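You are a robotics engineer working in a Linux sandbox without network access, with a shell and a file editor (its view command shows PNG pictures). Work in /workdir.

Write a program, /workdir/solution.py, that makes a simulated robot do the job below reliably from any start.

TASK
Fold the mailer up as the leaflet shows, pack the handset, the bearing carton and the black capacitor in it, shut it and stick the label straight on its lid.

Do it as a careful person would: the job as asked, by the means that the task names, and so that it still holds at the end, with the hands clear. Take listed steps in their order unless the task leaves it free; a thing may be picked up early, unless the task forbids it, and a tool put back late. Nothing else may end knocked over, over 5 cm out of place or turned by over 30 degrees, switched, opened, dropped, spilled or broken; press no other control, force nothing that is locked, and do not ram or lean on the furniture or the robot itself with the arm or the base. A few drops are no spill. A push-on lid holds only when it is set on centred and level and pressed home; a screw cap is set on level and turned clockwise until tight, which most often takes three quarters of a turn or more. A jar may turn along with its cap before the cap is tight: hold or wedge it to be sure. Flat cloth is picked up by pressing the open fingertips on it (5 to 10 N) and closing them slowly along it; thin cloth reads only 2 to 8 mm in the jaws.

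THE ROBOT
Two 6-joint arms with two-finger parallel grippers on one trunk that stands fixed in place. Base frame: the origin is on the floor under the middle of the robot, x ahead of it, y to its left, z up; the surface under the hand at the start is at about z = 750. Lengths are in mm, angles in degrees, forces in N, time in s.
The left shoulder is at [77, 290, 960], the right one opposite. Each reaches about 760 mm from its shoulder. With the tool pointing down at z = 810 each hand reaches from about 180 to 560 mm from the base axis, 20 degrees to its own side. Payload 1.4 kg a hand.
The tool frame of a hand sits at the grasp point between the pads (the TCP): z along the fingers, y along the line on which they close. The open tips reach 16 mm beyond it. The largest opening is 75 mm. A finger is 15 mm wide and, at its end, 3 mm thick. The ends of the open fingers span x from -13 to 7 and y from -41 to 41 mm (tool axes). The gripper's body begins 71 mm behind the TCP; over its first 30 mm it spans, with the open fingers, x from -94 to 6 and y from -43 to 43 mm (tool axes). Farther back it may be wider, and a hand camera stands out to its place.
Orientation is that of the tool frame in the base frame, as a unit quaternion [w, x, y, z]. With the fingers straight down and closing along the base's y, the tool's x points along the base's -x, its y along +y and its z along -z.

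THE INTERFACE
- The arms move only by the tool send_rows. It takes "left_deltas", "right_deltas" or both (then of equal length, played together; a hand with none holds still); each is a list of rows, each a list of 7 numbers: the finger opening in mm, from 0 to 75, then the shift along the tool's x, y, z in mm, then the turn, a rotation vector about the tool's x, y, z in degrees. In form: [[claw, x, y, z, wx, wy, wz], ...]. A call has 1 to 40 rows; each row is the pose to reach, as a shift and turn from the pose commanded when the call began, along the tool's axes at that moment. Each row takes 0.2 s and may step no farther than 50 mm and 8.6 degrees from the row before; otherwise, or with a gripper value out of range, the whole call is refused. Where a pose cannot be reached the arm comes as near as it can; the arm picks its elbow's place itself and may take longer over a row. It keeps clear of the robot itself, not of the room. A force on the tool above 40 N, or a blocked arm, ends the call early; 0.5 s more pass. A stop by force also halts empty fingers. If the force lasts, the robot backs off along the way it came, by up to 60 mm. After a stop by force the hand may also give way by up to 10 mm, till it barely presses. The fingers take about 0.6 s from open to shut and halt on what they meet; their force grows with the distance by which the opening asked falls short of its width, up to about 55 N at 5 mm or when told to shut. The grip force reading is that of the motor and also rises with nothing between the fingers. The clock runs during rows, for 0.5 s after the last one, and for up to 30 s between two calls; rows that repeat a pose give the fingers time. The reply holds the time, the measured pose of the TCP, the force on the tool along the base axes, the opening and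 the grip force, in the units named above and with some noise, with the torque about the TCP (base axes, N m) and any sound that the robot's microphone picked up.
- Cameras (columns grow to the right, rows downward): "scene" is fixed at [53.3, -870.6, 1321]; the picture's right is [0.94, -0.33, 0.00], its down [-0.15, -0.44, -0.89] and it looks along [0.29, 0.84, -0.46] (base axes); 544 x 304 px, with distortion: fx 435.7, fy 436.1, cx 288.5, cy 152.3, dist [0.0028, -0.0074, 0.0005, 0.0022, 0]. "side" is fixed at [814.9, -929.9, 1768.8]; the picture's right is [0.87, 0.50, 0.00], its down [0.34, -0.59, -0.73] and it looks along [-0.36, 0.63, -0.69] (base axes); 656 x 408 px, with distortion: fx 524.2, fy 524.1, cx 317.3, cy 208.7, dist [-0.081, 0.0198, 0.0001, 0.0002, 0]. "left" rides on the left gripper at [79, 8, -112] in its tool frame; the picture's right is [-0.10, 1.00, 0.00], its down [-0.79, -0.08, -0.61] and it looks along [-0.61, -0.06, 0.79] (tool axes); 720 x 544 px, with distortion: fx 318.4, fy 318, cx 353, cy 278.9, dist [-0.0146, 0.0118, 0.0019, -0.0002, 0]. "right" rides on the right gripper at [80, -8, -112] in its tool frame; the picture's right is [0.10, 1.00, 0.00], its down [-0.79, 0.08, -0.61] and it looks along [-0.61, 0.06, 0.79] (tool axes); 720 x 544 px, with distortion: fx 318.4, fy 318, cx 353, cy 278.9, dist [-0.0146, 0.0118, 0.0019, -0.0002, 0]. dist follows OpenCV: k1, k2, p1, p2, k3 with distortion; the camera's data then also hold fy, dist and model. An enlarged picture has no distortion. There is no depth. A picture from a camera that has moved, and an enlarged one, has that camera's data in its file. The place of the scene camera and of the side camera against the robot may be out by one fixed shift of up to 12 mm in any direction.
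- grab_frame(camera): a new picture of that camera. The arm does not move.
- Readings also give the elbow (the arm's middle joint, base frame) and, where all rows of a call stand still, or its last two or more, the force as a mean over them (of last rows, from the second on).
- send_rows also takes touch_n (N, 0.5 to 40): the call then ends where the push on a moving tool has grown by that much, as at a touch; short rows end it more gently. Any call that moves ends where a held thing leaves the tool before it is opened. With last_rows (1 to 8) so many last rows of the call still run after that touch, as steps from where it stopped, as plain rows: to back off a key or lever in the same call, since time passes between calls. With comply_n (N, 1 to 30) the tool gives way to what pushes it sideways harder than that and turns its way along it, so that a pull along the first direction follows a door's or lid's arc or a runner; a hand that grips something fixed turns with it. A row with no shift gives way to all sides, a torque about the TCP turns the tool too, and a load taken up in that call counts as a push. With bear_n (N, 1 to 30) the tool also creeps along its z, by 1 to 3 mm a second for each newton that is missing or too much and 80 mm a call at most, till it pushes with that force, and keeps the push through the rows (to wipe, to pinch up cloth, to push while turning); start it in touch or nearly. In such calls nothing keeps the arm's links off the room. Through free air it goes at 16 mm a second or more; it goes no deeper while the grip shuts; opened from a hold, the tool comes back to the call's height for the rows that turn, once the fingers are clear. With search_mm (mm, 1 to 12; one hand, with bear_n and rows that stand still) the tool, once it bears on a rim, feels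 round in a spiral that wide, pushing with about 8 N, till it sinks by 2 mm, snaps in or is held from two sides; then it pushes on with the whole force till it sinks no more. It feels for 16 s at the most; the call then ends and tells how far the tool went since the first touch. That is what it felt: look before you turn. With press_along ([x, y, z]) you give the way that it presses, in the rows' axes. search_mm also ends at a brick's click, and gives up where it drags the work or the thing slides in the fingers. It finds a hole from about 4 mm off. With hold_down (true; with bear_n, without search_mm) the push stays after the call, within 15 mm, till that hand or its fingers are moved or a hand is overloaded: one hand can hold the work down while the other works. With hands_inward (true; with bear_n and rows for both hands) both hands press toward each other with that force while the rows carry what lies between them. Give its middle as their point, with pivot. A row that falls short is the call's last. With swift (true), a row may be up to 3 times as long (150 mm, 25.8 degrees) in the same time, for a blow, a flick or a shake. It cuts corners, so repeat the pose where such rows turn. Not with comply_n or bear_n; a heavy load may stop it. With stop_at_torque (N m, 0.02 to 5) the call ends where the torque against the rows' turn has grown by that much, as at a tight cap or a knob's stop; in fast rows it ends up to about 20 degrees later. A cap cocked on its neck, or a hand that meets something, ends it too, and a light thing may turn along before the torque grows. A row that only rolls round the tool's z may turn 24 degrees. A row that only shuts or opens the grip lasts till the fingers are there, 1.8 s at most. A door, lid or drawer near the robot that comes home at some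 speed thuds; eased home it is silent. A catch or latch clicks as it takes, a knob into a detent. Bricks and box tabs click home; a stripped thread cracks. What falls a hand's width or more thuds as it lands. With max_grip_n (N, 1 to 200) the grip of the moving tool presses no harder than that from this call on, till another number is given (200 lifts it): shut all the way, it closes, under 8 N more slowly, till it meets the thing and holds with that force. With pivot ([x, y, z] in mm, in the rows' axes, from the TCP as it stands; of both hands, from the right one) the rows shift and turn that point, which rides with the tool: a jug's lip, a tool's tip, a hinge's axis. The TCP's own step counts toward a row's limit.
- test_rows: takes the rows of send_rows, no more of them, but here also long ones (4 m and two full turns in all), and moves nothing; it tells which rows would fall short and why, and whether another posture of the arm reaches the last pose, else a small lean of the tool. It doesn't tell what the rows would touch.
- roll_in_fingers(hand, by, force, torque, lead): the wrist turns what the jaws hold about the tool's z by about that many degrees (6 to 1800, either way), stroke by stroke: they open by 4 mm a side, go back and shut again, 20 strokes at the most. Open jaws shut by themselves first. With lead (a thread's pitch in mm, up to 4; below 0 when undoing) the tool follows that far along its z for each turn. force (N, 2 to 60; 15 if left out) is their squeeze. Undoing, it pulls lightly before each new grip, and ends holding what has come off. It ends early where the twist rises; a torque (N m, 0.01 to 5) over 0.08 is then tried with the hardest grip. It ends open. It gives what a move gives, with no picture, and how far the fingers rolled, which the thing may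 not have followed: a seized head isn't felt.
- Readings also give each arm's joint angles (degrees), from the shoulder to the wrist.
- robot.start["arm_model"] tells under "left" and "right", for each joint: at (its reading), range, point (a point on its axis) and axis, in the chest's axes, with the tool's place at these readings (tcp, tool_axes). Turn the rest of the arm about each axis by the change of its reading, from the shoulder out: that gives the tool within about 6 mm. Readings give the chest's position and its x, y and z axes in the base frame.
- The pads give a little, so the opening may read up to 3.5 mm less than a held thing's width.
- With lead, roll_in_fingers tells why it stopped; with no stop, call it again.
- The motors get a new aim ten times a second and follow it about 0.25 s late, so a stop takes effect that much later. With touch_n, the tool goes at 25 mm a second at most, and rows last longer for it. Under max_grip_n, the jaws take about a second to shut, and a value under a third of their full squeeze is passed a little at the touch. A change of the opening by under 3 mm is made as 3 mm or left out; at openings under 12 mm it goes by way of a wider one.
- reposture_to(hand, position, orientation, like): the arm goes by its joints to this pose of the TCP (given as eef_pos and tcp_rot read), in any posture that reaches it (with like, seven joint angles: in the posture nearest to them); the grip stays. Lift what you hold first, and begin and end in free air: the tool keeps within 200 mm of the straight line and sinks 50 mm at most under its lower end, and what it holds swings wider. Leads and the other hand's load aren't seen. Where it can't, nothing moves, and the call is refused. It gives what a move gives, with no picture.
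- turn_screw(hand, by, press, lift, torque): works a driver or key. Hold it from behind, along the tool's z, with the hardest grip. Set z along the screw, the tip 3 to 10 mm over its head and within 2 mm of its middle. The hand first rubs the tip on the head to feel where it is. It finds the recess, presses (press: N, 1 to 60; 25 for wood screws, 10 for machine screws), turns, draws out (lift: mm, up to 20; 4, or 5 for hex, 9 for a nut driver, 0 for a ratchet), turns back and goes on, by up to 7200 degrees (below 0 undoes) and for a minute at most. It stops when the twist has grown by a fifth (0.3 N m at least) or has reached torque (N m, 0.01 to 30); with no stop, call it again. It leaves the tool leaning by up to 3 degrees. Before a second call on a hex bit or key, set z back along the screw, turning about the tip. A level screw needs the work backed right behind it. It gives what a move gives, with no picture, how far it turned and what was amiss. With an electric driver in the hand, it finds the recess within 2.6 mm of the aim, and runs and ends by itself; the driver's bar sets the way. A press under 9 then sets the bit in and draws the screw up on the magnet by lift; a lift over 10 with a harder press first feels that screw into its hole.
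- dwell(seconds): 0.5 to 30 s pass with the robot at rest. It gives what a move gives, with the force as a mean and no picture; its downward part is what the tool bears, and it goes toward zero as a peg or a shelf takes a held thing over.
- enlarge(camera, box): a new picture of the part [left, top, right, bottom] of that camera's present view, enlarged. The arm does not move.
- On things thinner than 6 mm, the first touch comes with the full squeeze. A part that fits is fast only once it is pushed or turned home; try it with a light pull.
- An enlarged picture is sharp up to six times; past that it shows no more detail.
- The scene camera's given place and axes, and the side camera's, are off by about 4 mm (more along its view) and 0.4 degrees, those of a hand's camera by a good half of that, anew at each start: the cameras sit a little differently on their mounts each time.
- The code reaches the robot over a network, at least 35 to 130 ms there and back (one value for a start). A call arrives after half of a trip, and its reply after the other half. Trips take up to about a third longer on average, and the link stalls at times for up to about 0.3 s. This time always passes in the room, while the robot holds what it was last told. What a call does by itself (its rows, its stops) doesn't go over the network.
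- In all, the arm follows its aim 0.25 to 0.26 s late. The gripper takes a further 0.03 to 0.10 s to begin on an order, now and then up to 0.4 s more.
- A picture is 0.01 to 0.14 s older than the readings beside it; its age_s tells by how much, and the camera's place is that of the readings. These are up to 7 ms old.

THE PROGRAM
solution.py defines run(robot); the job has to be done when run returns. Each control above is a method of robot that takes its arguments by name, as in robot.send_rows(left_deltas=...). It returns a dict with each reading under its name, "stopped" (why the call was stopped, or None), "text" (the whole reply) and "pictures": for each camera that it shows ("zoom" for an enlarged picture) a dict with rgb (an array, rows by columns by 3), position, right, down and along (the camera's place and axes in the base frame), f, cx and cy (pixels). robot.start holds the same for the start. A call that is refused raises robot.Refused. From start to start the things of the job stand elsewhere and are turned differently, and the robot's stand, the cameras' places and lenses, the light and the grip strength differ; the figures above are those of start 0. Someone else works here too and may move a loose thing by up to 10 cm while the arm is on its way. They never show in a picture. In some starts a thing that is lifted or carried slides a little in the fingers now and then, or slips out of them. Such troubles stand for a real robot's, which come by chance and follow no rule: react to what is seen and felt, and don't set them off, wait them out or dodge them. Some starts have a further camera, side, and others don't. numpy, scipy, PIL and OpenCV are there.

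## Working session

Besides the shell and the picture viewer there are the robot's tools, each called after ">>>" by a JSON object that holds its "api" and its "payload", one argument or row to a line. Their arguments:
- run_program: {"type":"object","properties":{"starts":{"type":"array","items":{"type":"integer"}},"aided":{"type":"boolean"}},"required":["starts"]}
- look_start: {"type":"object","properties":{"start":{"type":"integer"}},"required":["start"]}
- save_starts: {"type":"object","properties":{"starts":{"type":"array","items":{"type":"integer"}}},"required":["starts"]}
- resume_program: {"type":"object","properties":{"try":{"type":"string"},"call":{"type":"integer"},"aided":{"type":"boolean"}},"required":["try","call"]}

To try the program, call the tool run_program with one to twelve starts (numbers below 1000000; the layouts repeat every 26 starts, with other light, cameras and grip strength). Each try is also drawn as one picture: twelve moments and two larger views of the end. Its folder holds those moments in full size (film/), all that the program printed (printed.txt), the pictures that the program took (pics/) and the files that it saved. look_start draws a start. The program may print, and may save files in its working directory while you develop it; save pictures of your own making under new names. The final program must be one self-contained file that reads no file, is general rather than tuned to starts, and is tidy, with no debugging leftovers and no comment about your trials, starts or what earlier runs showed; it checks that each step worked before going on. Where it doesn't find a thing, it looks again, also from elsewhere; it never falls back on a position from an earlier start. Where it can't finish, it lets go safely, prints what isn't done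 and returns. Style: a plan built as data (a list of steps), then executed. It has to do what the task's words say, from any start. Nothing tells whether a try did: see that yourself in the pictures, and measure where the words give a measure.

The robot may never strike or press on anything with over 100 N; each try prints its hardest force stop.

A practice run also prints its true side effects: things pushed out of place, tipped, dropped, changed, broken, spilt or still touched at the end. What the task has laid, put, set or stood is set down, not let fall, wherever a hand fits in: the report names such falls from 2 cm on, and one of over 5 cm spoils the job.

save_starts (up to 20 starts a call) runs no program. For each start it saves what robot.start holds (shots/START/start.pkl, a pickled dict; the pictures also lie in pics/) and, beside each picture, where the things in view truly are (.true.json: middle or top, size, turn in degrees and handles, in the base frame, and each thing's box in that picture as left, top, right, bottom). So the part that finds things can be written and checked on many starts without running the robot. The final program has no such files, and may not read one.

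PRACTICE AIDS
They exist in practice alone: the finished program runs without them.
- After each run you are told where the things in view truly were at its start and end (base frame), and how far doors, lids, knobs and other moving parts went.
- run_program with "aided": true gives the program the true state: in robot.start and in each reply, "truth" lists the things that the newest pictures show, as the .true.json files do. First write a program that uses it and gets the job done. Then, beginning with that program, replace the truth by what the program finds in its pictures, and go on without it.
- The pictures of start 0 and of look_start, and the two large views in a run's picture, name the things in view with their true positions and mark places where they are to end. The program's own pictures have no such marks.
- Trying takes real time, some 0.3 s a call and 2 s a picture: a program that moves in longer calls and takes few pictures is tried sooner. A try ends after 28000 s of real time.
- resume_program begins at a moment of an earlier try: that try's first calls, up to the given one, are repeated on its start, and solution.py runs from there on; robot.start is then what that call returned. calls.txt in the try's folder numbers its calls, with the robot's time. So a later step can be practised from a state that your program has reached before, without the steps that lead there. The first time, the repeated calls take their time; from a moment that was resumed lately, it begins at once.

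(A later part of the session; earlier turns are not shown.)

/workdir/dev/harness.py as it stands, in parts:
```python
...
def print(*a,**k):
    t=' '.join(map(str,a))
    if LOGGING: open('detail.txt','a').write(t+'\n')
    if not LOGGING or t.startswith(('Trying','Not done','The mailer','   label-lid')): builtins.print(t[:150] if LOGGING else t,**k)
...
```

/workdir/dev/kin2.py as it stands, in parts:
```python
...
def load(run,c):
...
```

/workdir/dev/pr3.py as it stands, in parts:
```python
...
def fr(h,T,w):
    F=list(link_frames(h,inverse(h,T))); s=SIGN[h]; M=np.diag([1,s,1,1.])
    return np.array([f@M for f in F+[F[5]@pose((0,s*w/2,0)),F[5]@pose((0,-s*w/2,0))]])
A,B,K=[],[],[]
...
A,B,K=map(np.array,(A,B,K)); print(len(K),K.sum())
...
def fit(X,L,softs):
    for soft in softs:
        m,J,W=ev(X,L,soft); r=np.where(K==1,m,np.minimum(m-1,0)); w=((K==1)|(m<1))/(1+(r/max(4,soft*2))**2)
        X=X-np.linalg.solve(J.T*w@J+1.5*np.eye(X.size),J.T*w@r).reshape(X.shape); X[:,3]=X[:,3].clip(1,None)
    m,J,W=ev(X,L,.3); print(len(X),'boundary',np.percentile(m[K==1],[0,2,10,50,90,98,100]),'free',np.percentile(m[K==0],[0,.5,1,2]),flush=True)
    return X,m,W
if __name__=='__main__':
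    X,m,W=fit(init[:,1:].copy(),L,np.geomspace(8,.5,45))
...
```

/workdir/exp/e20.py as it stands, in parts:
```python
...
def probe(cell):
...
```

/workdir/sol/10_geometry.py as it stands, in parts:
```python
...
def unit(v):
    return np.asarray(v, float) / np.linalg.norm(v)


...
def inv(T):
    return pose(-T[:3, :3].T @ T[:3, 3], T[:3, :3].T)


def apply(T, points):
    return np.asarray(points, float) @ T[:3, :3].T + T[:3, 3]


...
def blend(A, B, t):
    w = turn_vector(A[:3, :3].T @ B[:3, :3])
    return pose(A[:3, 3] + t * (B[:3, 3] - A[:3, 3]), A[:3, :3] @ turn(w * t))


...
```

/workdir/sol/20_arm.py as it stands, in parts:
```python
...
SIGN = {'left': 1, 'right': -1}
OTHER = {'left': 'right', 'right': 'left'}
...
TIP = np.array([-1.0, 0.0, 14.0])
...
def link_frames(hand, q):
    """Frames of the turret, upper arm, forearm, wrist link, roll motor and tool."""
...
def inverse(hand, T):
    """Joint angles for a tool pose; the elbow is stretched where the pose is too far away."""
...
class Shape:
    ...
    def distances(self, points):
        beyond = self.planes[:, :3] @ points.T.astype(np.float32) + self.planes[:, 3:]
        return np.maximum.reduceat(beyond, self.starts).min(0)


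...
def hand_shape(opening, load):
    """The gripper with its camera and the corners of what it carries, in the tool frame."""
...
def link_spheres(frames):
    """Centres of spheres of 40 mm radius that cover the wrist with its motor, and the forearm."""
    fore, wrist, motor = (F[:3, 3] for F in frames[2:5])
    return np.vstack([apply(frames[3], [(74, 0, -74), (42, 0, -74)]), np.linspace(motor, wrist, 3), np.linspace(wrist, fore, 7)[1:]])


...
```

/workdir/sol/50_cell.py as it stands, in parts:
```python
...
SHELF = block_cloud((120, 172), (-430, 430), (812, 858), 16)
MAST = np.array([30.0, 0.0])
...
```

```bash
cd /workdir && cat > dev/pr4.py <<'E'
exec(open('/workdir/dev/pr3.py').read().split('def ev(')[0].replace("M=np.diag([1,s,1,1.])","s=s if 'mirror' in sys.argv else 1; M=np.diag([1,s,1,1.])"))
init=[(1,-40,40,-45,45,0,300),(2,-40,275,-45,45,0,90),(3,-30,100,-35,35,-105,20),(4,-30,30,-30,30,-70,30),(5,-100,15,-60,55,-110,-60),(5,0,99,-15,15,-130,-100),(6,-75,8,0,25,-70,18),(7,-75,8,-25,0,-70,18)]
if 'more' in sys.argv: init+=[(3,-30,30,-45,35,-60,25),(2,150,275,-45,45,30,90),(6,-30,8,0,10,-30,18),(7,-30,8,-10,0,-30,18)]; init[6]=(6,-75,8,0,25,-70,-25); init[7]=(7,-75,8,-25,0,-70,-25)
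init=np.array(init,float); L=init[:,0].astype(int); X=np.c_[(init[:,1::2]+init[:,2::2])/2,(init[:,2::2]-init[:,1::2])/2]
RA,RB=A[:,L,:3,:3],B[:,L,:3,:3]; n=len(L); N=len(K)
ax=np.concatenate([np.broadcast_to(RA.transpose(0,1,3,2)[:,:,None],(N,n,n,3,3)),np.broadcast_to(RB.transpose(0,1,3,2)[:,None],(N,n,n,3,3)),np.cross(RA.transpose(0,1,3,2)[:,:,None,:,None],RB.transpose(0,1,3,2)[:,None,:,None,:]).reshape(N,n,n,9,3)],3).astype(np.float32)
ax/=np.linalg.norm(ax,axis=-1,keepdims=True)+1e-6
ua=np.einsum('nabki,naij->nabkj',ax,RA.astype(np.float32)); ub=np.einsum('nabki,nbij->nabkj',ax,RB.astype(np.float32)); u0=np.einsum('nabki,nabi->nabk',ax,A[:,L,None,:3,3]-B[:,None,L,:3,3])
def ev(X,soft):
    t=u0+np.einsum('nabkj,aj->nabk',ua,X[:,:3])-np.einsum('nabkj,bj->nabk',ub,X[:,:3]); sep=abs(t)-np.einsum('nabkj,aj->nabk',abs(ua),X[:,3:])-np.einsum('nabkj,bj->nabk',abs(ub),X[:,3:])
    k=sep.argmax(3)[...,None]; d=np.take_along_axis(sep,k,3)[...,0]; sg=np.sign(np.take_along_axis(t,k,3)); a=np.take_along_axis(ua,k[...,None],3)[...,0,:]; b=np.take_along_axis(ub,k[...,None],3)[...,0,:]
    m=d.min((1,2)); W=np.exp(-(d-m[:,None,None])/soft); W=(W/W.sum((1,2),keepdims=True))[...,None]
    J=np.concatenate([(W*sg*a).sum(2)-(W*sg*b).sum(1),-(W*abs(a)).sum(2)-(W*abs(b)).sum(1)],2)
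    return m,J.reshape(N,-1),W[...,0]
for soft in np.geomspace(6,.4,40):
    m,J,W=ev(X,soft); r=np.where(K==1,m,np.minimum(m-1,0)); w=((K==1)|(m<1))/(1+(r/max(3,soft*2))**2)
    X=X-np.linalg.solve(J.T*w@J+.7*np.eye(X.size),J.T*w@r).reshape(X.shape); X[:,3:]=X[:,3:].clip(1,None)
m,J,W=ev(X,.3); print('boundary',np.percentile(m[K==1],[0,2,10,50,90,98,100]),'free',np.percentile(m[K==0],[0,.5,1,2]))
for l,x,u in zip(L,X,W[K==1].sum((0,1))+W[K==1].sum((0,2))): print(l,np.c_[x[:3]-x[3:],x[:3]+x[3:]].ravel().round(),round(u))
E
for a in "" mirror; do OMP_NUM_THREADS=1 python3 dev/pr4.py $a > /tmp/p4$a.txt & done; wait; cat /tmp/p4.txt /tmp/p4mirror.txt; for a in "" mirror; do OMP_NUM_THREADS=1 python3 dev/pr4.py more $a > /tmp/p4$a.txt & done; wait; cat /tmp/p4.txt /tmp/p4mirror.txt
```

```text
3180 687
3180 687
3180 687
3180 687Traceback (most recent call last):
  File "/workdir/dev/pr4.py", line 8, in <module>
    ua=np.einsum('nabki,naij->nabkj',ax,RA.astype(np.float32)); ub=np.einsum('nabki,nbij->nabkj',ax,RB.astype(np.float32)); u0=np.einsum('nabki,nabi->nabk',ax,A[:,L,None,:3,3]-B[:,None,L,:3,3])
                                                                                                                               ~~~~~~~~~^^^^^^^^^^^^^^^^^^^^^^^^^^^^^^^^^^^^^^^^^^^^^^^^^^^^^^^^^
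    return c_einsum(*operands, **kwargs)
ValueError: operands could not be broadcast together with remapped shapes [original->remapped]: (3180,8,8,15,3)->(3180,8,8,15,3) (8,3180,1,3)->(8,3180,1,newaxis,3) 
Traceback (most recent call last):
  File "/workdir/dev/pr4.py", line 8, in <module>
    ua=np.einsum('nabki,naij->nabkj',ax,RA.astype(np.float32)); ub=np.einsum('nabki,nbij->nabkj',ax,RB.astype(np.float32)); u0=np.einsum('nabki,nabi->nabk',ax,A[:,L,None,:3,3]-B[:,None,L,:3,3])
                                                                                                                               ~~~~~~~~~^^^^^^^^^^^^^^^^^^^^^^^^^^^^^^^^^^^^^^^^^^^^^^^^^^^^^^^^^
ValueError: operands could not be broadcast together with remapped shapes [original->remapped]: (3180,8,8,15,3)->(3180,8,8,15,3) (8,3180,1,3)->(8,3180,1,newaxis,3) 
Traceback (most recent call last):
  File "/workdir/dev/pr4.py", line 8, in <module>
    ua=np.einsum('nabki,naij->nabkj',ax,RA.astype(np.float32)); ub=np.einsum('nabki,nbij->nabkj',ax,RB.astype(np.float32)); u0=np.einsum('nabki,nabi->nabk',ax,A[:,L,None,:3,3]-B[:,None,L,:3,3])
                                                                                                                               ~~~~~~~~~^^^^^^^^^^^^^^^^^^^^^^^^^^^^^^^^^^^^^^^^^^^^^^^^^^^^^^^^^
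ValueError: operands could not be broadcast together with remapped shapes [original->remapped]: (3180,12,12,15,3)->(3180,12,12,15,3) (12,3180,1,3)->(12,3180,1,newaxis,3) 
Traceback (most recent call last):
  File "/workdir/dev/pr4.py", line 8, in <module>
    ua=np.einsum('nabki,naij->nabkj',ax,RA.astype(np.float32)); ub=np.einsum('nabki,nbij->nabkj',ax,RB.astype(np.float32)); u0=np.einsum('nabki,nabi->nabk',ax,A[:,L,None,:3,3]-B[:,None,L,:3,3])
                                                                                                                               ~~~~~~~~~^^^^^^^^^^^^^^^^^^^^^^^^^^^^^^^^^^^^^^^^^^^^^^^^^^^^^^^^^
ValueError: operands could not be broadcast together with remapped shapes [original->remapped]: (3180,12,12,15,3)->(3180,12,12,15,3) (12,3180,1,3)->(12,3180,1,newaxis,3) 
```

```bash
cd /workdir && sed -i 's/A\[:,L,None,:3,3\]-B\[:,None,L,:3,3\]/A[:,L][:,:,None,:3,3]-B[:,L][:,None,:,:3,3]/' dev/pr4.py; for m in "" more; do for a in "" mirror; do OMP_NUM_THREADS=1 python3 dev/pr4.py $m $a > /tmp/p4$a.txt 2>&1 & done; wait; cat /tmp/p4.txt /tmp/p4mirror.txt | tail -30; done
```

```text
3180 687
boundary [-27.  -12.8  -6.    0.5  13.   22.5  43.1] free [-65.3 -34.2 -29.7 -18.3]
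1 [-40.  46. -22.  32.  -0. 300.] 4
2 [-40. 269. -43.  43.  50.  60.] 98
3 [ 45.  95. -24.  23. -96. -31.] 576
4 [  5.  22. -28.  27. -33.  25.] 111
5 [-94. -17. -39.  38. -97. -95.] 246
5 [  25.  104.   -6.    1. -136. -134.] 125
6 [-70.  17.  36.  38. -30. -28.] 110
7 [-73.  12. -29. -27. -26. -22.] 102
3180 687
boundary [-35.3 -14.   -8.4  -0.9  11.1  23.2  34. ] free [-37.8 -21.3 -18.  -13.8]
1 [-40.  47. -26.  86.  -0. 282.] 5
2 [-40. 273. -51. -49.  56.  73.] 110
3 [ 51.  93. -24.  33. -98. -34.] 535
4 [-15.  31. -30. -28. -27.  27.] 147
5 [-99. -13. -54.  21. -93. -91.] 281
5 [  20.  106.   -5.   -3. -128. -122.] 141
6 [-76. -17.  29.  31. -16. -13.] 71
7 [-64. -12. -28. -26. -23. -12.] 83
3180 687
boundary [-24.9 -12.8  -6.4  -0.2  11.2  24.3  35.7] free [-44.4 -32.2 -23.9 -16.5]
1 [-40.  40. -23.  35.   0. 298.] 3
2 [-40. 260. -18. -16.  48.  50.] 0
3 [ 31.  94. -24.  23. -96. -30.] 508
4 [ 20.  22. -28.  28. -38.  68.] 91
5 [-90. -42. -52.  50. -90. -88.] 248
5 [  19.  105.   -6.    1. -135. -133.] 134
6 [-88. -12.  25.  27. -56. -54.] 93
7 [-88.  -4. -28. -26. -43. -41.] 87
3 [-17.  22. -43.  43. -28.  -3.] 81
2 [185. 269. -36.  26.  32.  34.] 20
6 [-27.  25.  23.  25. -15.  -6.] 65
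7 [-49.   6. -15. -13.  -9.  -7.] 45
3180 687
boundary [-29.4 -12.4  -6.6  -0.4   9.7  20.2  32.6] free [-37.1 -17.4 -13.7 -10.4]
1 [-40.  45. -24.  84.   0. 301.] 6
2 [-40. 264. -18. -16.  17.  19.] 13
3 [ 49.  94. -24.  26. -96. -30.] 550
4 [  9.  30. -25. -13. -33.  65.] 89
5 [-83. -11. -51.   3. -90. -88.] 178
5 [  26.  103.   -4.    2. -125. -123.] 108
6 [-93.  16.  21.  23. -50. -48.] 81
7 [-89.  12. -26. -24. -43. -41.] 101
3 [-12.   3. -44. -42. -57.  20.] 68
2 [171. 278. -47. -45.  53.  73.] 86
6 [-24.  -1.   9.  11. -12.  17.] 45
7 [-51.  -6. -27. -23.  -1.   1.] 51
```

```bash
cd /workdir && cat > dev/pr5.py <<'E'
exec(open('/workdir/dev/pr3.py').read().split("if __name__")[0].replace("M=np.diag([1,s,1,1.])","s=s if 'mirror' in sys.argv else 1; M=np.diag([1,s,1,1.])").replace("; print(len(X),'boundary'","; 0 and print(len(X),'boundary'"))
rng=np.random.default_rng(0); test=np.cumsum(K)%6==0; ALL=(A,B,K)
def use(mask):
    global A,B,K; A,B,K=(x[mask] for x in ALL)
def loss(m): r=np.where(K==1,m,np.minimum(m-1,0)); return np.log1p((r/4)**2).sum()/K.sum()
def show(X,L):
    for mask in (~test,test):
        use(mask); m=ev(X,L,.3)[0]; print(len(X),'%.3f'%loss(m),np.percentile(m[K==1],[0,2,10,50,90,98,100]),np.percentile(m[K==0],[0,.5,1]),end=' | ')
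    print(flush=True); use(~test)
use(~test); X,m,W=fit(init[:,1:].copy(),L,np.geomspace(8,.5,30)); show(X,L); best=loss(m)
for it in range(45):
    u=W[K==1].sum((0,1))+W[K==1].sum((0,2)); keep=(u>1.5)|(L==1); X2,L2=X[keep],L[keep]
    if len(X2)>=38: j=np.argsort(u[keep]+50*(L2==1)+rng.uniform(0,12,len(X2)))[2:]; X2,L2=X2[j],L2[j]
    cand=np.flatnonzero((K==1)&(m>3))
    for i in rng.choice(cand,2,p=m[cand]/m[cand].sum()):
        a,b=np.unravel_index(W[i].argmax(),W[i].shape); F,G=(A[i],B[i]) if rng.random()<.5 else (B[i],A[i]); a,b=(a,b) if F is A[i] or np.shares_memory(F,A) else (b,a)
        p=apply(inv(F[L[a]]),apply(G[L[b]],X[b,:3])); d=unit(p-X[a,:3]); X2=np.vstack([X2,[*(p-d*(X[b,3]+X[a,3])),X[a,3]]]); L2=np.r_[L2,L[a]]
    X2,m2,W2=fit(X2,L2,np.geomspace(2.5,.5,12))
    if loss(m2)<best: X,L,m,W,best=X2,L2,m2,W2,loss(m2)
    if it%15==14: show(X,L)
use(test|~test); X,m,W=fit(X,L,np.geomspace(1.5,.4,10)); show(X,L)
pickle.dump((X,L),open('/workdir/dev/sph%d.pkl'%('mirror' in sys.argv),'wb'))
print(' '.join('%d:%s'%(l,x.round().astype(int).tolist()) for l,x in sorted(zip(L,X),key=lambda a:a[0])))
E
for a in "" mirror; do OMP_NUM_THREADS=1 python3 dev/pr5.py $a > /tmp/p4$a.txt 2>&1 & done; wait; cat /tmp/p4.txt /tmp/p4mirror.txt | tail -30
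```

```text
3180 687
30 1.162 [-15.2  -8.7  -4.4   1.1  10.6  19.   34.9] [-65.1 -40.8 -25.2] | 30 1.542 [-20.2 -12.6  -5.7   3.2  13.8  22.6  33.9] [-61.3 -42.9 -23.1] | 
39 0.528 [-14.7  -6.4  -2.4   0.6   6.2  13.   28.7] [-11.7  -4.8  -3.1] | 39 1.210 [-11.8  -8.6  -6.3   1.7  12.5  15.6  19. ] [-10.6  -8.4  -7. ] | 
39 0.456 [-10.7  -5.5  -2.1   0.5   5.5  15.6  25.5] [-13.   -3.2  -2. ] | 39 1.102 [-12.   -8.6  -4.8   1.3  11.4  18.3  30.9] [-11.2  -6.9  -6.6] | 
39 0.453 [-10.5  -4.2  -2.1   0.5   5.1  16.8  24.4] [-11.8  -3.6  -2.5] | 39 1.059 [-12.1  -8.2  -4.6   0.8  10.6  18.2  27.5] [-11.6  -7.2  -5.7] | 
39 0.463 [-10.8  -5.2  -2.1   0.5   5.1  15.9  24.5] [-12.   -3.7  -2.6] | 39 0.861 [-11.   -7.2  -4.    0.5  10.4  19.4  24.9] [-10.2  -6.4  -4.9] | 
1:[9, 33, 142, 54] 1:[-6, 5, 251, 36] 1:[46, 15, 210, 26] 2:[255, -53, 49, 8] 2:[256, 42, 51, 12] 3:[97, 35, -96, 2] 3:[72, 16, -105, 6] 3:[29, -21, -104, 7] 3:[5, 29, -72, 6] 3:[69, -34, -118, 3] 3:[103, 17, -98, 1] 3:[86, 6, -86, 7] 3:[103, -18, -103, 1] 3:[79, 20, -25, 9] 3:[-16, -19, -99, 7] 3:[98, -1, -60, 5] 3:[68, -8, -123, 5] 3:[90, -4, -110, 4] 3:[84, -21, -87, 6] 3:[80, -26, -60, 9] 3:[81, 24, -62, 11] 3:[62, 22, -94, 4] 4:[8, -19, -39, 7] 4:[18, 38, -25, 3] 5:[28, 62, -45, 5] 5:[-96, 63, -50, 4] 5:[-109, -28, -75, 4] 5:[-63, -69, -94, 3] 5:[12, -60, -67, 5] 5:[-82, 59, -44, 3] 5:[86, -16, -133, 5] 5:[18, 17, -70, 5] 5:[-106, 40, -69, 4] 5:[-89, -53, -45, 5] 5:[37, -23, -115, 5] 5:[-82, 44, -78, 6] 5:[99, 10, -118, 5] 5:[96, -4, -104, 4] 7:[-29, -16, -32, 6]
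3180 687
30 0.740 [-8.6 -6.4 -3.6  0.7  9.4 17.9 35. ] [-20.2  -5.3  -3.5] | 30 1.289 [-25.6  -8.9  -4.6   1.9  12.6  27.5  36. ] [-27.7 -16.1 -10. ] | 
38 0.435 [-12.8  -5.7  -2.7   0.2   4.2  14.1  30.5] [-10.   -3.2  -2.1] | 38 0.971 [-22.6  -7.7  -5.    1.   10.5  18.4  20.2] [-10.5  -7.6  -5.2] | 
38 0.412 [-10.1  -5.4  -2.3   0.3   4.9  12.5  27.4] [-9.3 -3.  -1.7] | 38 0.991 [-19.8  -6.6  -4.9   2.1   8.7  18.2  23.8] [-9.4 -5.2 -4.6] | 
38 0.345 [-7.2 -5.  -2.2  0.4  4.  11.2 20.4] [-6.  -1.7 -1.3] | 38 1.009 [-21.9  -8.3  -4.9   0.8  11.7  26.3  31.2] [-7.5 -6.6 -5.3] | 
38 0.357 [-7.3 -4.9 -2.1  0.4  4.1 10.  21.9] [-7.5 -2.6 -1.6] | 38 0.752 [-6.9 -6.2 -3.9  0.5  9.7 26.3 30.1] [-5.9 -2.2 -1.8] | 
1:[11, 12, 119, 47] 1:[37, -21, 211, 31] 1:[-9, -13, 256, 36] 2:[262, -60, 46, 2] 2:[262, -58, 90, 5] 2:[258, -46, 54, 6] 3:[11, -21, -85, 7] 3:[80, 28, -69, 12] 3:[77, -17, -108, 3] 3:[95, 45, -122, 4] 3:[30, -23, -80, 5] 3:[80, -42, -67, 1] 3:[-23, -33, -30, 10] 3:[68, -25, -84, 6] 3:[76, 15, -96, 11] 3:[-11, -22, -89, 7] 3:[52, -14, -104, 6] 3:[89, 6, -117, 4] 3:[93, -39, -89, 1] 3:[103, -9, -45, 5] 3:[87, -16, -93, 7] 3:[106, 6, -93, 2] 3:[86, -25, -69, 6] 3:[68, -21, -44, 11] 4:[3, 3, -48, 4] 4:[6, -23, -41, 7] 5:[-112, -40, -64, 1] 5:[100, 17, -109, 6] 5:[32, -19, -129, 4] 5:[-96, -55, -51, 5] 5:[11, -70, -62, 3] 5:[-109, 22, -78, 4] 5:[88, -2, -123, 8] 5:[-97, -37, -71, 1] 5:[3, -82, -58, 1] 6:[-33, 40, -24, 7] 6:[-87, 47, -36, 5] 7:[-62, -54, -54, 4]
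```

```bash
cd /workdir && cat > dev/pr6.py <<'E'
exec(open('/workdir/dev/lib.py').read())
S=pickle.load(open('/workdir/dev/probe.pkl','rb'))
def terms(h,T,w):
    F=link_frames(h,inverse(h,T)); sh=hand_shape(int(w),()); v=apply(T,sh.vertices); sp=link_spheres(F)
    return [sh.distances(apply(inv(T),SHELF)).min(),np.linalg.norm(v[:,:2]-MAST,axis=1).min()-70,np.linalg.norm(sp[:,:2]-MAST,axis=1).min()-110,np.linalg.norm(sp[:,None]-SHELF,axis=2).min()-40],v,sp
R=[];Fr=[]
for h,P,To,w,k,why in S:
    if 'body' in why:
        t,v,sp=terms(h,blend(P[k-1],P[k],.5),w[h]); R.append((min(t),np.argmin(t),*v[v[:,0].argmin()],*sp[sp[:,0].argmin()]))
    elif why=='free' and np.linalg.norm(apply(To,TIP)-(330,400*SIGN[OTHER[h]],950))<1:
        t,v,sp=terms(h,P[-1],w[h]); Fr.append((min(t),np.argmin(t),*v[v[:,0].argmin()],*sp[sp[:,0].argmin()]))
R=np.array(R);Fr=np.array(Fr)
for j in range(4): print(j,(R[:,1]==j).sum(),np.percentile(R[R[:,1]==j,0],[0,10,50,90,98,100]) if (R[:,1]==j).any() else '',(Fr[:,1]==j).sum(),np.percentile(Fr[Fr[:,1]==j,0],[0,5,20,50]) if (Fr[:,1]==j).any() else '')
print(R[np.argsort(-R[:,0])[:14]])
E
python3 dev/pr6.py; for s in 1 11; do echo "--- $s"; sed -n '/== 13 hold/,$p' runs/077_start$s/detail.txt | grep -v "tip(m)" | cut -c1-200 | head -20; done
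```

```text
0 168 [-15.8  -9.    1.7  17.5  35.2  52.8] 153 [-12.7  -3.7   5.   23.7]
1 18 [-37.7 -35.5  -8.4   4.4   6.4   6.5] 94 [-57.1 -43.7 -23.    9.9]
2 53 [-107.4  -77.8  -24.1    8.6   15.4   18.1] 111 [-102.6  -91.5  -60.7  -16.1]
3 9 [-21.7 -18.9 -15.6  -2.2  -0.5  -0.1] 1 [-3.9 -3.9 -3.9 -3.9]
[[  52.8    0.    89.3 -250.9 1010.   -22.9 -325.  1201.5]
 [  44.7    0.   119.7  260.2  966.8   45.5  302.1 1221.7]
 [  39.9    0.   112.7  207.2 1051.2  -90.4  342.8 1156.5]
 [  36.5    0.   100.4  281.8  956.8   17.7  362.8 1206. ]
 [  32.5    0.   120.1 -274.4  943.6   21.4 -299.9 1217.4]
 [  25.1    0.   154.8   27.6  969.4  134.5  110.2 1149.5]
 [  24.9    0.   113.1  252.1  911.7   75.4  294.1 1224. ]
 [  24.4    0.    55.5 -189.2 1044.9   -6.  -479.1 1118.8]
 [  23.2    0.    59.6  216.4 1017.7   -2.9  342.5 1206. ]
 [  23.2    0.   161.9   -5.1  925.1  113.4  224.6 1213.9]
 [  23.     0.   151.2   -8.   964.6   90.8  250.4 1221.2]
 [  22.5    0.    98.4  204.4  984.9   60.6  298.7 1223.3]
 [  22.     0.   138.   203.9  960.7   84.   262.4 1222.9]
 [  19.2    0.   151.9   48.7  932.7  108.6  233.8 1216.6]]
--- 1
== 13 hold_box right (call 327)
   [342 t347 real 25 cpu 1] M [439.1  -4.4 762.8] yaw 4.1 (true [437.8  -4.9 763. ] 4 tilt 0) front 85/89 back 83/82 lid 6/4 LW 3/2
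== 14 fold_ear left back (call 342)
   [366 t368 pushed] M [439.1  -4.4 762.8] yaw 4.1 (true [434.8  -2.8 763. ] 6 tilt 0) front 85/90 back 77/21 lid 6/? LBE 149/119 LW 3/?
   [375 t378 swept] M [435.5  -2.5 762.6] yaw 6.0 (true [434.8  -2.8 763. ] 6 tilt 0) front 88/90 back 25/26 lid 6/? LBE 64/68 LW 3/?
   [391 t391 pushed] M [435.5  -2.5 762.6] yaw 6.0 (true [434.8  -2.8 763. ] 6 tilt 0) front 88/90 back 77/12 lid 6/? LBE 155/75 LW 3/?
   [400 t400 swept] M [435.9   0.5 761.8] yaw 5.7 (true [434.8  -2.8 763. ] 6 tilt 0) front 89/90 back 85/16 lid 6/? LBE 126/? LW 3/?
   [400 t400 real 180 cpu 5] M [435.9   0.5 761.8] yaw 5.7 (true [434.8  -2.8 763. ] 6 tilt 0) front 89/90 back 85/16 lid 6/? LBE 126/? LW 3/?
== 15 fold_ear left front (call 400)
   [428 t424 pushed] M [435.9   0.5 761.8] yaw 5.7 (true [434.8  -2.8 763. ] 6 tilt 0) front 89/90 back 85/? lid 6/? LFE 149/154 LBE 126/68 LW 3/?
   [437 t433 swept] M [434.9   3.7 761.8] yaw 5.6 (true [434.8  -2.8 763. ] 6 tilt 0) front 90/90 back 76/16 lid 6/? LFE 93/90 LBE 126/? LW 3/?
   [437 t433 real 104 cpu 4] M [434.9   3.7 761.8] yaw 5.6 (true [434.8  -2.8 763. ] 6 tilt 0) front 90/90 back 76/16 lid 6/? LFE 93/90 LBE 126/? LW 3/?
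== 16 square_back_wall left (call 437)
   [446 t444 squared] M [434.9   3.7 761.8] yaw 5.6 (true [434.8  -2.8 763. ] 6 tilt 0) front 90/90 back 95/? lid 6/? LFE 93/90 LBE 126/68 LW 3/?
   [454 t449 real 46 cpu 1] M [435.4  -2.5 762.6] yaw 5.4 (true [434.8  -2.8 763. ] 6 tilt 0) front 90/90 back 100/16 lid 17/? LFE 93/90 LBE 126/? LW -51/?
== 17 roll_side left (call 454)
FAILED Trouble('the left hand has no room for its work') ['roll_side:2041', 'roll_poses:1997', 'choose:959']
   [458 t449 fail] M [435.4  -2.5 762.6] yaw 5.4 (true [434.8  -2.8 763. ] 6 tilt 0) front 90/90 back 100/16 lid 17/? LFE 93/90 LBE 126/? LW -51/?
Trying to fold the left ears in and roll the left wall over them: the left hand has no room for its work
   MOVED 464 mailer [445.  -3. 763.] -> [446.  -3. 775.] yaw -84.0 tilt 12
--- 11
== 13 hold_box right (call 327)
   [342 t342 real 26 cpu 1] M [447.2  39.9 762.8] yaw 4.0 (true [446.1  39.7 763. ] 4 tilt 0) front 85/89 back 82/82 lid 4/1 LW 4/2 RBE 0/-3
== 14 fold_ear left back (call 342)
   [368 t364 pushed] M [447.2  39.9 762.8] yaw 4.0 (true [443.1  41.7 763. ] 6 tilt 0) front 85/90 back 77/31 lid 4/? LBE 149/130 LW 4/?
   [377 t374 swept] M [442.3  42.2 762.4] yaw 5.9 (true [443.1  41.7 763. ] 6 tilt 0) front 85/90 back 37/40 lid 4/? LBE 68/75 LW 4/?
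   [393 t386 pushed] M [442.3  42.2 762.4] yaw 5.9 (true [443.1  41.7 763. ] 6 tilt 0) front 85/90 back 77/23 lid 4/? LBE 155/87 LW 4/?
   [402 t396 swept] M [443.1  43.2 762.3] yaw 5.7 (true [443.1  41.7 763. ] 6 tilt 0) front 89/90 back 26/29 lid 4/? LBE 70/? LW 4/?
   [418 t408 pushed] M [443.1  43.2 762.3] yaw 5.7 (true [443.1  41.7 763. ] 6 tilt 0) front 89/90 back 77/21 lid 4/? LBE 161/88 LW 4/?
   [427 t417 swept] M [443.4  43.4 762.6] yaw 5.5 (true [443.1  41.7 763. ] 6 tilt 0) front 90/90 back 23/26 lid 4/? LBE 70/? LW 4/?
FAILED Trouble('the left back ear does not stay folded') ['fold_ear:1945', 'fold_over:1564']
   [431 t417 fail] M [443.4  43.4 762.6] yaw 5.5 (true [443.1  41.7 763. ] 6 tilt 0) front 90/90 back 23/26 lid 4/? LBE 70/? LW 4/?
Trying to fold the left ears in and roll the left wall over them: the left back ear does not stay folded
   [451 t429 recovered] M [444.   42.3 762.8] yaw 5.3 (true [443.1  41.7 766. ] 6 tilt 3) front 90/84 back 21/? lid 4/? LBE 72/75 LW 4/?
== 13 hold_box right (call 451)
   [466 t441 real 24 cpu 1] M [440.8  40.2 762.9] yaw 4.7 (true [444.1  39.7 763. ] 5 tilt 0) front 93/90 back 21/28 lid 4/? LBE 72/? LW 4/?
== 14 fold_ear left back (call 466)
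   [482 t457 pushed] M [440.8  40.2 762.9] yaw 4.7 (true [444.1  39.7 763. ] 5 tilt 0) front 93/90 back 77/29 lid 4/? LBE 149/75 LW 4/?
   [491 t466 swept] M [443.6  40.3 762.4] yaw 5.0 (true [444.1  39.7 763. ] 5 tilt 0) front 90/90 back 26/29 lid 4/? LBE 78/? LW 4/?
   [491 t466 real 70 cpu 3] M [443.6  40.3 762.4] yaw 5.0 (true [444.1  39.7 763. ] 5 tilt 0) front 90/90 back 26/29 lid 4/? LBE 78/? LW 4/?
== 15 fold_ear left front (call 491)
```

```bash
cd /workdir && wc -l sol/*.py && cat mk.py && cat sol/10_geometry.py sol/20_arm.py
```

```text
   150 sol/10_geometry.py
   197 sol/20_arm.py
   120 sol/30_mailer.py
   340 sol/40_vision.py
   359 sol/50_cell.py
   130 sol/60_survey.py
   256 sol/70_skills.py
   501 sol/80_fold.py
   178 sol/82_pack.py
   154 sol/84_shut.py
   142 sol/86_label.py
   113 sol/90_plan.py
  2640 total
"""mk.py [final] [stop=K] [from=RUNDIR:K] [extra.py ...] -> solution.py"""
import sys,glob,pickle,re
a=sys.argv[1:]; out='\n\n'.join(open(f).read() for f in sorted(glob.glob('/workdir/sol/*.py')))
if 'final' in a:
    out=''.join(l for l in out.splitlines(True) if not re.match(r"\s+(snap\(|tipinfo\(|report\(|print\('   )",l))
else:
    o=dict(x.split('=') for x in a if '=' in x); R=None
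    if 'from' in o:
        r,k=o['from'].split(':'); R=(r,int(k)); f='/workdir/runs/%s/ck%02d.pkl'%R
        print('resume try',r,'call',pickle.load(open(f,'rb'))['n'])
    out+=open('/workdir/dev/harness.py').read()+'\nRESUME=%r\nSTOP=%s\nTRIES=%s\n'%(R,o.get('stop'),o.get('tries',2))
    for x in a:
        if x.endswith('.py'): out+=open(x).read()
compile(out,'s','exec'); open('/workdir/solution.py','w').write(out)
"""Fold the mailer, pack it, shut it and label it.

The arms are first calibrated against the flat blank. Every crease is then folded well past
its place, so that it springs back to where it belongs and no hand has to hold it there.
Lengths are in mm, angles in degrees, forces in N; a pose is a 4 x 4 matrix in the base frame.
"""
import re
from collections import namedtuple
from contextlib import suppress
from functools import lru_cache
from itertools import product

import cv2
import numpy as np
from scipy.ndimage import map_coordinates
from scipy.optimize import least_squares
from scipy.spatial import ConvexHull, cKDTree
from scipy.spatial.transform import Rotation


class Trouble(Exception):
    """A step did not work."""


class Slip(Trouble):
    """A move ended because what was between the fingers gave way or left them."""


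# ---------------------------------------------------------------------------- geometry

DOWN = np.diag([-1.0, 1.0, -1.0])
UP = np.array([0.0, 0.0, 1.0])
ZERO = np.zeros(3)
NOTHING = np.zeros((0, 3))


def rx(deg):
    c, s = np.cos(np.radians(deg)), np.sin(np.radians(deg))
    return np.array([[1, 0, 0], [0, c, -s], [0, s, c]])


def ry(deg):
    c, s = np.cos(np.radians(deg)), np.sin(np.radians(deg))
    return np.array([[c, 0, s], [0, 1, 0], [-s, 0, c]])


def rz(deg):
    c, s = np.cos(np.radians(deg)), np.sin(np.radians(deg))
    return np.array([[c, -s, 0], [s, c, 0], [0, 0, 1]])


def turn(vector):
    return cv2.Rodrigues(np.radians(np.asarray(vector, float)))[0]


def turn_vector(matrix):
    return Rotation.from_matrix(matrix).as_rotvec(degrees=True)


def unit(v):
    return np.asarray(v, float) / np.linalg.norm(v)


def wrap(deg, period=360):
    return (deg + period / 2) % period - period / 2


def pose(position=(0, 0, 0), rotation=None):
    T = np.eye(4)
    T[:3, 3] = position
    if rotation is not None:
        T[:3, :3] = rotation
    return T


def about(point, rotation):
    """The motion that turns about a point."""
    return pose(np.asarray(point, float) - rotation @ point, rotation)


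def inv(T):
    return pose(-T[:3, :3].T @ T[:3, 3], T[:3, :3].T)


def apply(T, points):
    return np.asarray(points, float) @ T[:3, :3].T + T[:3, 3]


def yaw_of(T):
    return np.degrees(np.arctan2(T[1, 0], T[0, 0]))


def blend(A, B, t):
    w = turn_vector(A[:3, :3].T @ B[:3, :3])
    return pose(A[:3, 3] + t * (B[:3, 3] - A[:3, 3]), A[:3, :3] @ turn(w * t))


def gap(A, B):
    """Distance and angle between two poses."""
    cosine = (np.trace(A[:3, :3].T @ B[:3, :3]) - 1) / 2
    return np.linalg.norm(B[:3, 3] - A[:3, 3]), np.degrees(np.arccos(np.clip(cosine, -1, 1)))


def aim(heading, lean, spin):
    """Fingers that lean from straight down toward a heading, spun about their own axis."""
    return rz(heading) @ ry(-lean) @ rz(spin) @ DOWN


def corners(xs, ys, zs):
    return np.array(list(product(xs, ys, zs)), float)


def spaced(a, b, step):
    return np.linspace(a, b, int(np.ceil(np.linalg.norm(np.subtract(b, a)) / step)) + 1)


def block_cloud(xs, ys, zs, step):
    """Points on the faces of a block."""
    points = corners(spaced(*xs, step), spaced(*ys, step), spaced(*zs, step))
    return points[(np.isclose(points, points.min(0)) | np.isclose(points, points.max(0))).any(1)]


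def thinned(points, step=6):
    return points[np.unique(points // step @ (1, 1e3, 1e6), return_index=True)[1]]


def inside(outline, points):
    """Which of the 2-d points lie in the polygon."""
    a, b = outline[:, None, :], np.roll(outline, -1, 0)[:, None, :]
    x, y = points[:, 0], points[:, 1]
    dy = b[..., 1] - a[..., 1]
    cross = a[..., 0] + (y - a[..., 1]) * (b[..., 0] - a[..., 0]) / np.where(dy == 0, 1e-9, dy)
    return (((a[..., 1] > y) != (b[..., 1] > y)) & (x < cross)).sum(0) % 2 == 1


def climb(score, start, steps, halvings):
    """Pattern search for the highest score."""
    best, steps = np.array(start, float), np.array(steps, float)
    top = score(best)
    for _ in range(halvings):
        for _ in range(8):
            before = top
            for step in np.vstack([np.diag(steps), -np.diag(steps)]):
                value = score(best + step)
                if value > top:
                    best, top = best + step, value
            if top == before:
                break
        steps = steps / 2
    return best, top
# ---------------------------------------------------------------------------- the arms' build

HANDS = ('left', 'right')
SIGN = {'left': 1, 'right': -1}
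OTHER = {'left': 'right', 'right': 'left'}
JOINT_RANGE = np.array([[-148, 173], [-88, 118], [22, 167], [-88, 88], [2, 178], [-118, 118]], float)
STIFFNESS = np.array([80, 80, 80, 30, 15, 10.0])           # N m per radian
FRICTION = np.array([0.2, 0.75, 0.52, 0.34, 0.34, 0.32])   # degrees by which a joint trails
SAG = np.array([0, 0.04, 0.12, 0.4, 0.3, 0.2])             # degrees per N m that no reading shows
MASSES = ((1.47, (0, 0, 132)), (0.98, (125, 0, 55)), (0.47, (0, 0, -40)), (0.4, (0, 0, -20)), (0.7, (-40, 0, -100)))
TIP = np.array([-1.0, 0.0, 14.0])
WRIST = np.array([-44, 0, -166.3])
FINGER = ((0, 12.6, 3), (40, 43, 8), (53, 53, 13), (71, 99, 21), (87, 99, 25))   # height, width, thickness


def link_frames(hand, q):
    """Frames of the turret, upper arm, forearm, wrist link, roll motor and tool."""
    s = SIGN[hand]
    turret = pose((60, 300 * s, 960), rz(-s * q[0]))
    upper = turret @ pose((20, 0, 0), ry(q[1]))
    fore = upper @ pose((0, 0, 264), ry(q[2] - 90))
    wrist = fore @ pose((245, 0, 60), ry(q[3] - 90))
    motor = wrist @ pose((0, 0, -74), rx(s * (q[4] - 90)))
    tool = motor @ pose(rotation=rz(s * q[5])) @ pose((-44, 0, -166.3), DOWN)
    return turret, upper, fore, wrist, motor, tool


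def forward(hand, q):
    return link_frames(hand, q)[-1]


def inverse(hand, T):
    """Joint angles for a tool pose; the elbow is stretched where the pose is too far away."""
    s = SIGN[hand]
    w = apply(T, WRIST) - (60, 300 * s, 960)
    yaw = np.degrees(np.arctan2(w[1], w[0]))
    M = rz(-yaw) @ T[:3, :3] @ DOWN
    pitch = np.arctan2(M[0, 2], M[2, 2])
    side = np.degrees(np.arcsin(min(1, max(-1, -M[1, 2]))))
    roll = np.degrees(np.arctan2(M[1, 0], M[1, 1]))
    r = np.hypot(w[0], w[1]) - 20 + 74 * np.sin(pitch)
    z = w[2] + 74 * np.cos(pitch)
    fore = np.hypot(245, 60)
    c = min(1, max(-1, (r * r + z * z - 264 ** 2 - fore ** 2) / (2 * 264 * fore)))
    bend = np.arccos(c)
    q2 = np.degrees(np.arctan2(r, z) - np.arctan2(fore * np.sin(bend), 264 + fore * c))
    q3 = np.degrees(bend + np.arctan2(60, 245))
    return np.array([-s * yaw, q2, q3, 180 + np.degrees(pitch) - q2 - q3, 90 + s * side, s * roll])


def within_range(q):
    return q.clip(JOINT_RANGE[:, 0] + 0.5, JOINT_RANGE[:, 1] - 0.5)


def read_pose(reading, hand):
    w, x, y, z = reading[hand + '_tcp_rot']
    return pose(reading[hand + '_eef_pos'], Rotation.from_quat([x, y, z, w]).as_matrix())


def at(point, rotation, tip=TIP):
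    """The tool pose that has the fingertips at a point."""
    return pose(np.asarray(point, float) - rotation @ tip, rotation)


def joint_margin(q):
    return min((q - JOINT_RANGE[:, 0]).min(), (JOINT_RANGE[:, 1] - q).min())


def joint_axes(hand, frames):
    """Direction of, and a point on, each joint's axis."""
    turret, upper, fore, wrist, motor, _ = frames
    s = SIGN[hand]
    axes = [-s * UP, upper[:3, 1], fore[:3, 1], wrist[:3, 1], s * motor[:3, 0], s * motor[:3, 2]]
    return np.array(axes), np.array([F[:3, 3] for F in (turret, upper, fore, wrist, motor, motor)])


def joint_torques(hand, q, force):
    """What each joint must give, in N m, for the fingertips to push with a force."""
    frames = link_frames(hand, q)
    axes, origins = joint_axes(hand, frames)
    return (np.cross(apply(frames[-1], TIP) - origins, force) * axes).sum(1) / 1000


def sag(hand, q):
    """How far the arm's own weight bends each joint."""
    frames = link_frames(hand, q)
    axes, origins = joint_axes(hand, frames)
    mass = np.array([0] + [m for m, _ in MASSES])
    centres = np.array([(0, 0, 0)] + [apply(F, c) for F, (_, c) in zip(frames[1:], MASSES)])
    arms = np.triu(np.ones((6, 6))) * mass
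    levers = arms @ centres - arms.sum(1)[:, None] * origins
    return SAG * 9.81e-3 * (levers[:, 0] * axes[:, 1] - levers[:, 1] * axes[:, 0])


class Shape:
    """A union of convex parts."""

    def __init__(self, parts):
        hulls = [np.unique(ConvexHull(part).equations.round(4), axis=0) for part in parts]
        self.parts = parts
        self.planes = np.vstack(hulls).astype(np.float32)
        self.starts = np.cumsum([0] + [len(hull) for hull in hulls[:-1]])
        self.vertices = np.vstack(parts)
        self.bounds = self.vertices.min(0) - 30, self.vertices.max(0) + 30
        self.cloud = np.unique(np.vstack([
            spaced(part[i], part[j], 14) for part in parts for face in ConvexHull(part).simplices
            for i, j in zip(face, np.roll(face, 1))]) // 9 * 9 + 4.5, axis=0)

    def distances(self, points):
        beyond = self.planes[:, :3] @ points.T.astype(np.float32) + self.planes[:, 3:]
        return np.maximum.reduceat(beyond, self.starts).min(0)


@lru_cache(maxsize=None)
def hand_shape(opening, load):
    """The gripper with its camera and the corners of what it carries, in the tool frame."""
    parts = [np.array(load)] if load else []
    for s in (1, -1):
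        cuts = [corners((5 - width, 5), (s * opening / 2, s * (opening / 2 + thick)), (16 - height,))
                for height, width, thick in FINGER]
        parts += [np.vstack(pair) for pair in zip(cuts, cuts[1:])]
    ring = [rz(a) @ (33, 0, 0) for a in range(0, 360, 45)]
    parts.append(corners((-94, 6), (-46, 46), (-71, -101)))
    parts.append(np.array([p + (-44, 0, z) for p in ring for z in (-101, -196)]))
    parts.append(corners((-15, 70), (-10, 10), (-104, -120)))
    parts.append(corners((62, 99), (-22, 22), (-93, -131)))
    return Shape(parts)


def link_spheres(frames):
    """Centres of spheres of 40 mm radius that cover the wrist with its motor, and the forearm."""
    fore, wrist, motor = (F[:3, 3] for F in frames[2:5])
    return np.vstack([apply(frames[3], [(74, 0, -74), (42, 0, -74)]), np.linspace(motor, wrist, 3), np.linspace(wrist, fore, 7)[1:]])


class Arm:
    """One arm: how its readings err, what it was told and where it is."""

    def __init__(self, hand):
        self.hand = hand
        self.errors = np.zeros(17)      # joint zeros, foot shift, foot tilt, camera shift, camera turn
        self.mount = np.eye(4)
        self.joints = np.zeros(6)
        self.command = np.eye(4)
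        self.adrift = False             # the robot fell short of a row and took another pose for the command
        self.goal = np.zeros(6)
        self.lead = np.zeros(6)
        self.heading = np.zeros(6)
        self.opening = 75.0
        self.width = 75.0
        self.force = np.zeros(3)
        self.load = ()

    def foot(self):
        tilt = rx(self.errors[9]) @ ry(self.errors[10])
        return pose(self.errors[6:9]) @ about((60, 300 * SIGN[self.hand], 900), tilt)

    def frames(self, q):
        """True link frames at these readings."""
        foot = self.foot()
        return [foot @ F for F in link_frames(self.hand, q + self.errors[:6] + sag(self.hand, q))]

    def tool(self, q=None):
        return self.frames(self.joints if q is None else q)[-1]

    def target(self):
        return self.tool(self.goal)

    def tip(self):
        return apply(self.tool(), TIP)

    def camera(self, q=None):
        return self.tool(q) @ pose(self.errors[11:14]) @ self.mount @ pose(rotation=turn(self.errors[14:17]))

    def readings_for(self, T):
        """The joint readings at which the tool truly has this pose."""
        q = inverse(self.hand, inv(self.foot()) @ T) - self.errors[:6]
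        return q - sag(self.hand, q)

    def lead_for(self, T, force):
        """How far the joints must be sent beyond a pose for the fingertips to push with a force."""
        return np.degrees(joint_torques(self.hand, self.readings_for(T), force) / STIFFNESS)

    def row_to(self, T, opening):
        step = inv(self.command) @ T
        return [float(v) for v in (opening, *step[:3, 3], *turn_vector(step[:3, :3]))]

    def shape(self, opening=None):
        return hand_shape(int(np.ceil((self.opening if opening is None else opening) / 5) * 5), self.load)

    def carries(self, points):
        self.load = tuple(map(tuple, apply(inv(self.target()), points)))

    def cloud(self, q=None, opening=None):
        frames = self.frames(self.joints if q is None else q)
        shell = corners((-23, 23), (-23, 23), (-23, 23))
        return np.vstack([apply(frames[-1], self.shape(opening).cloud)] + [shell + c for c in link_spheres(frames)])
```

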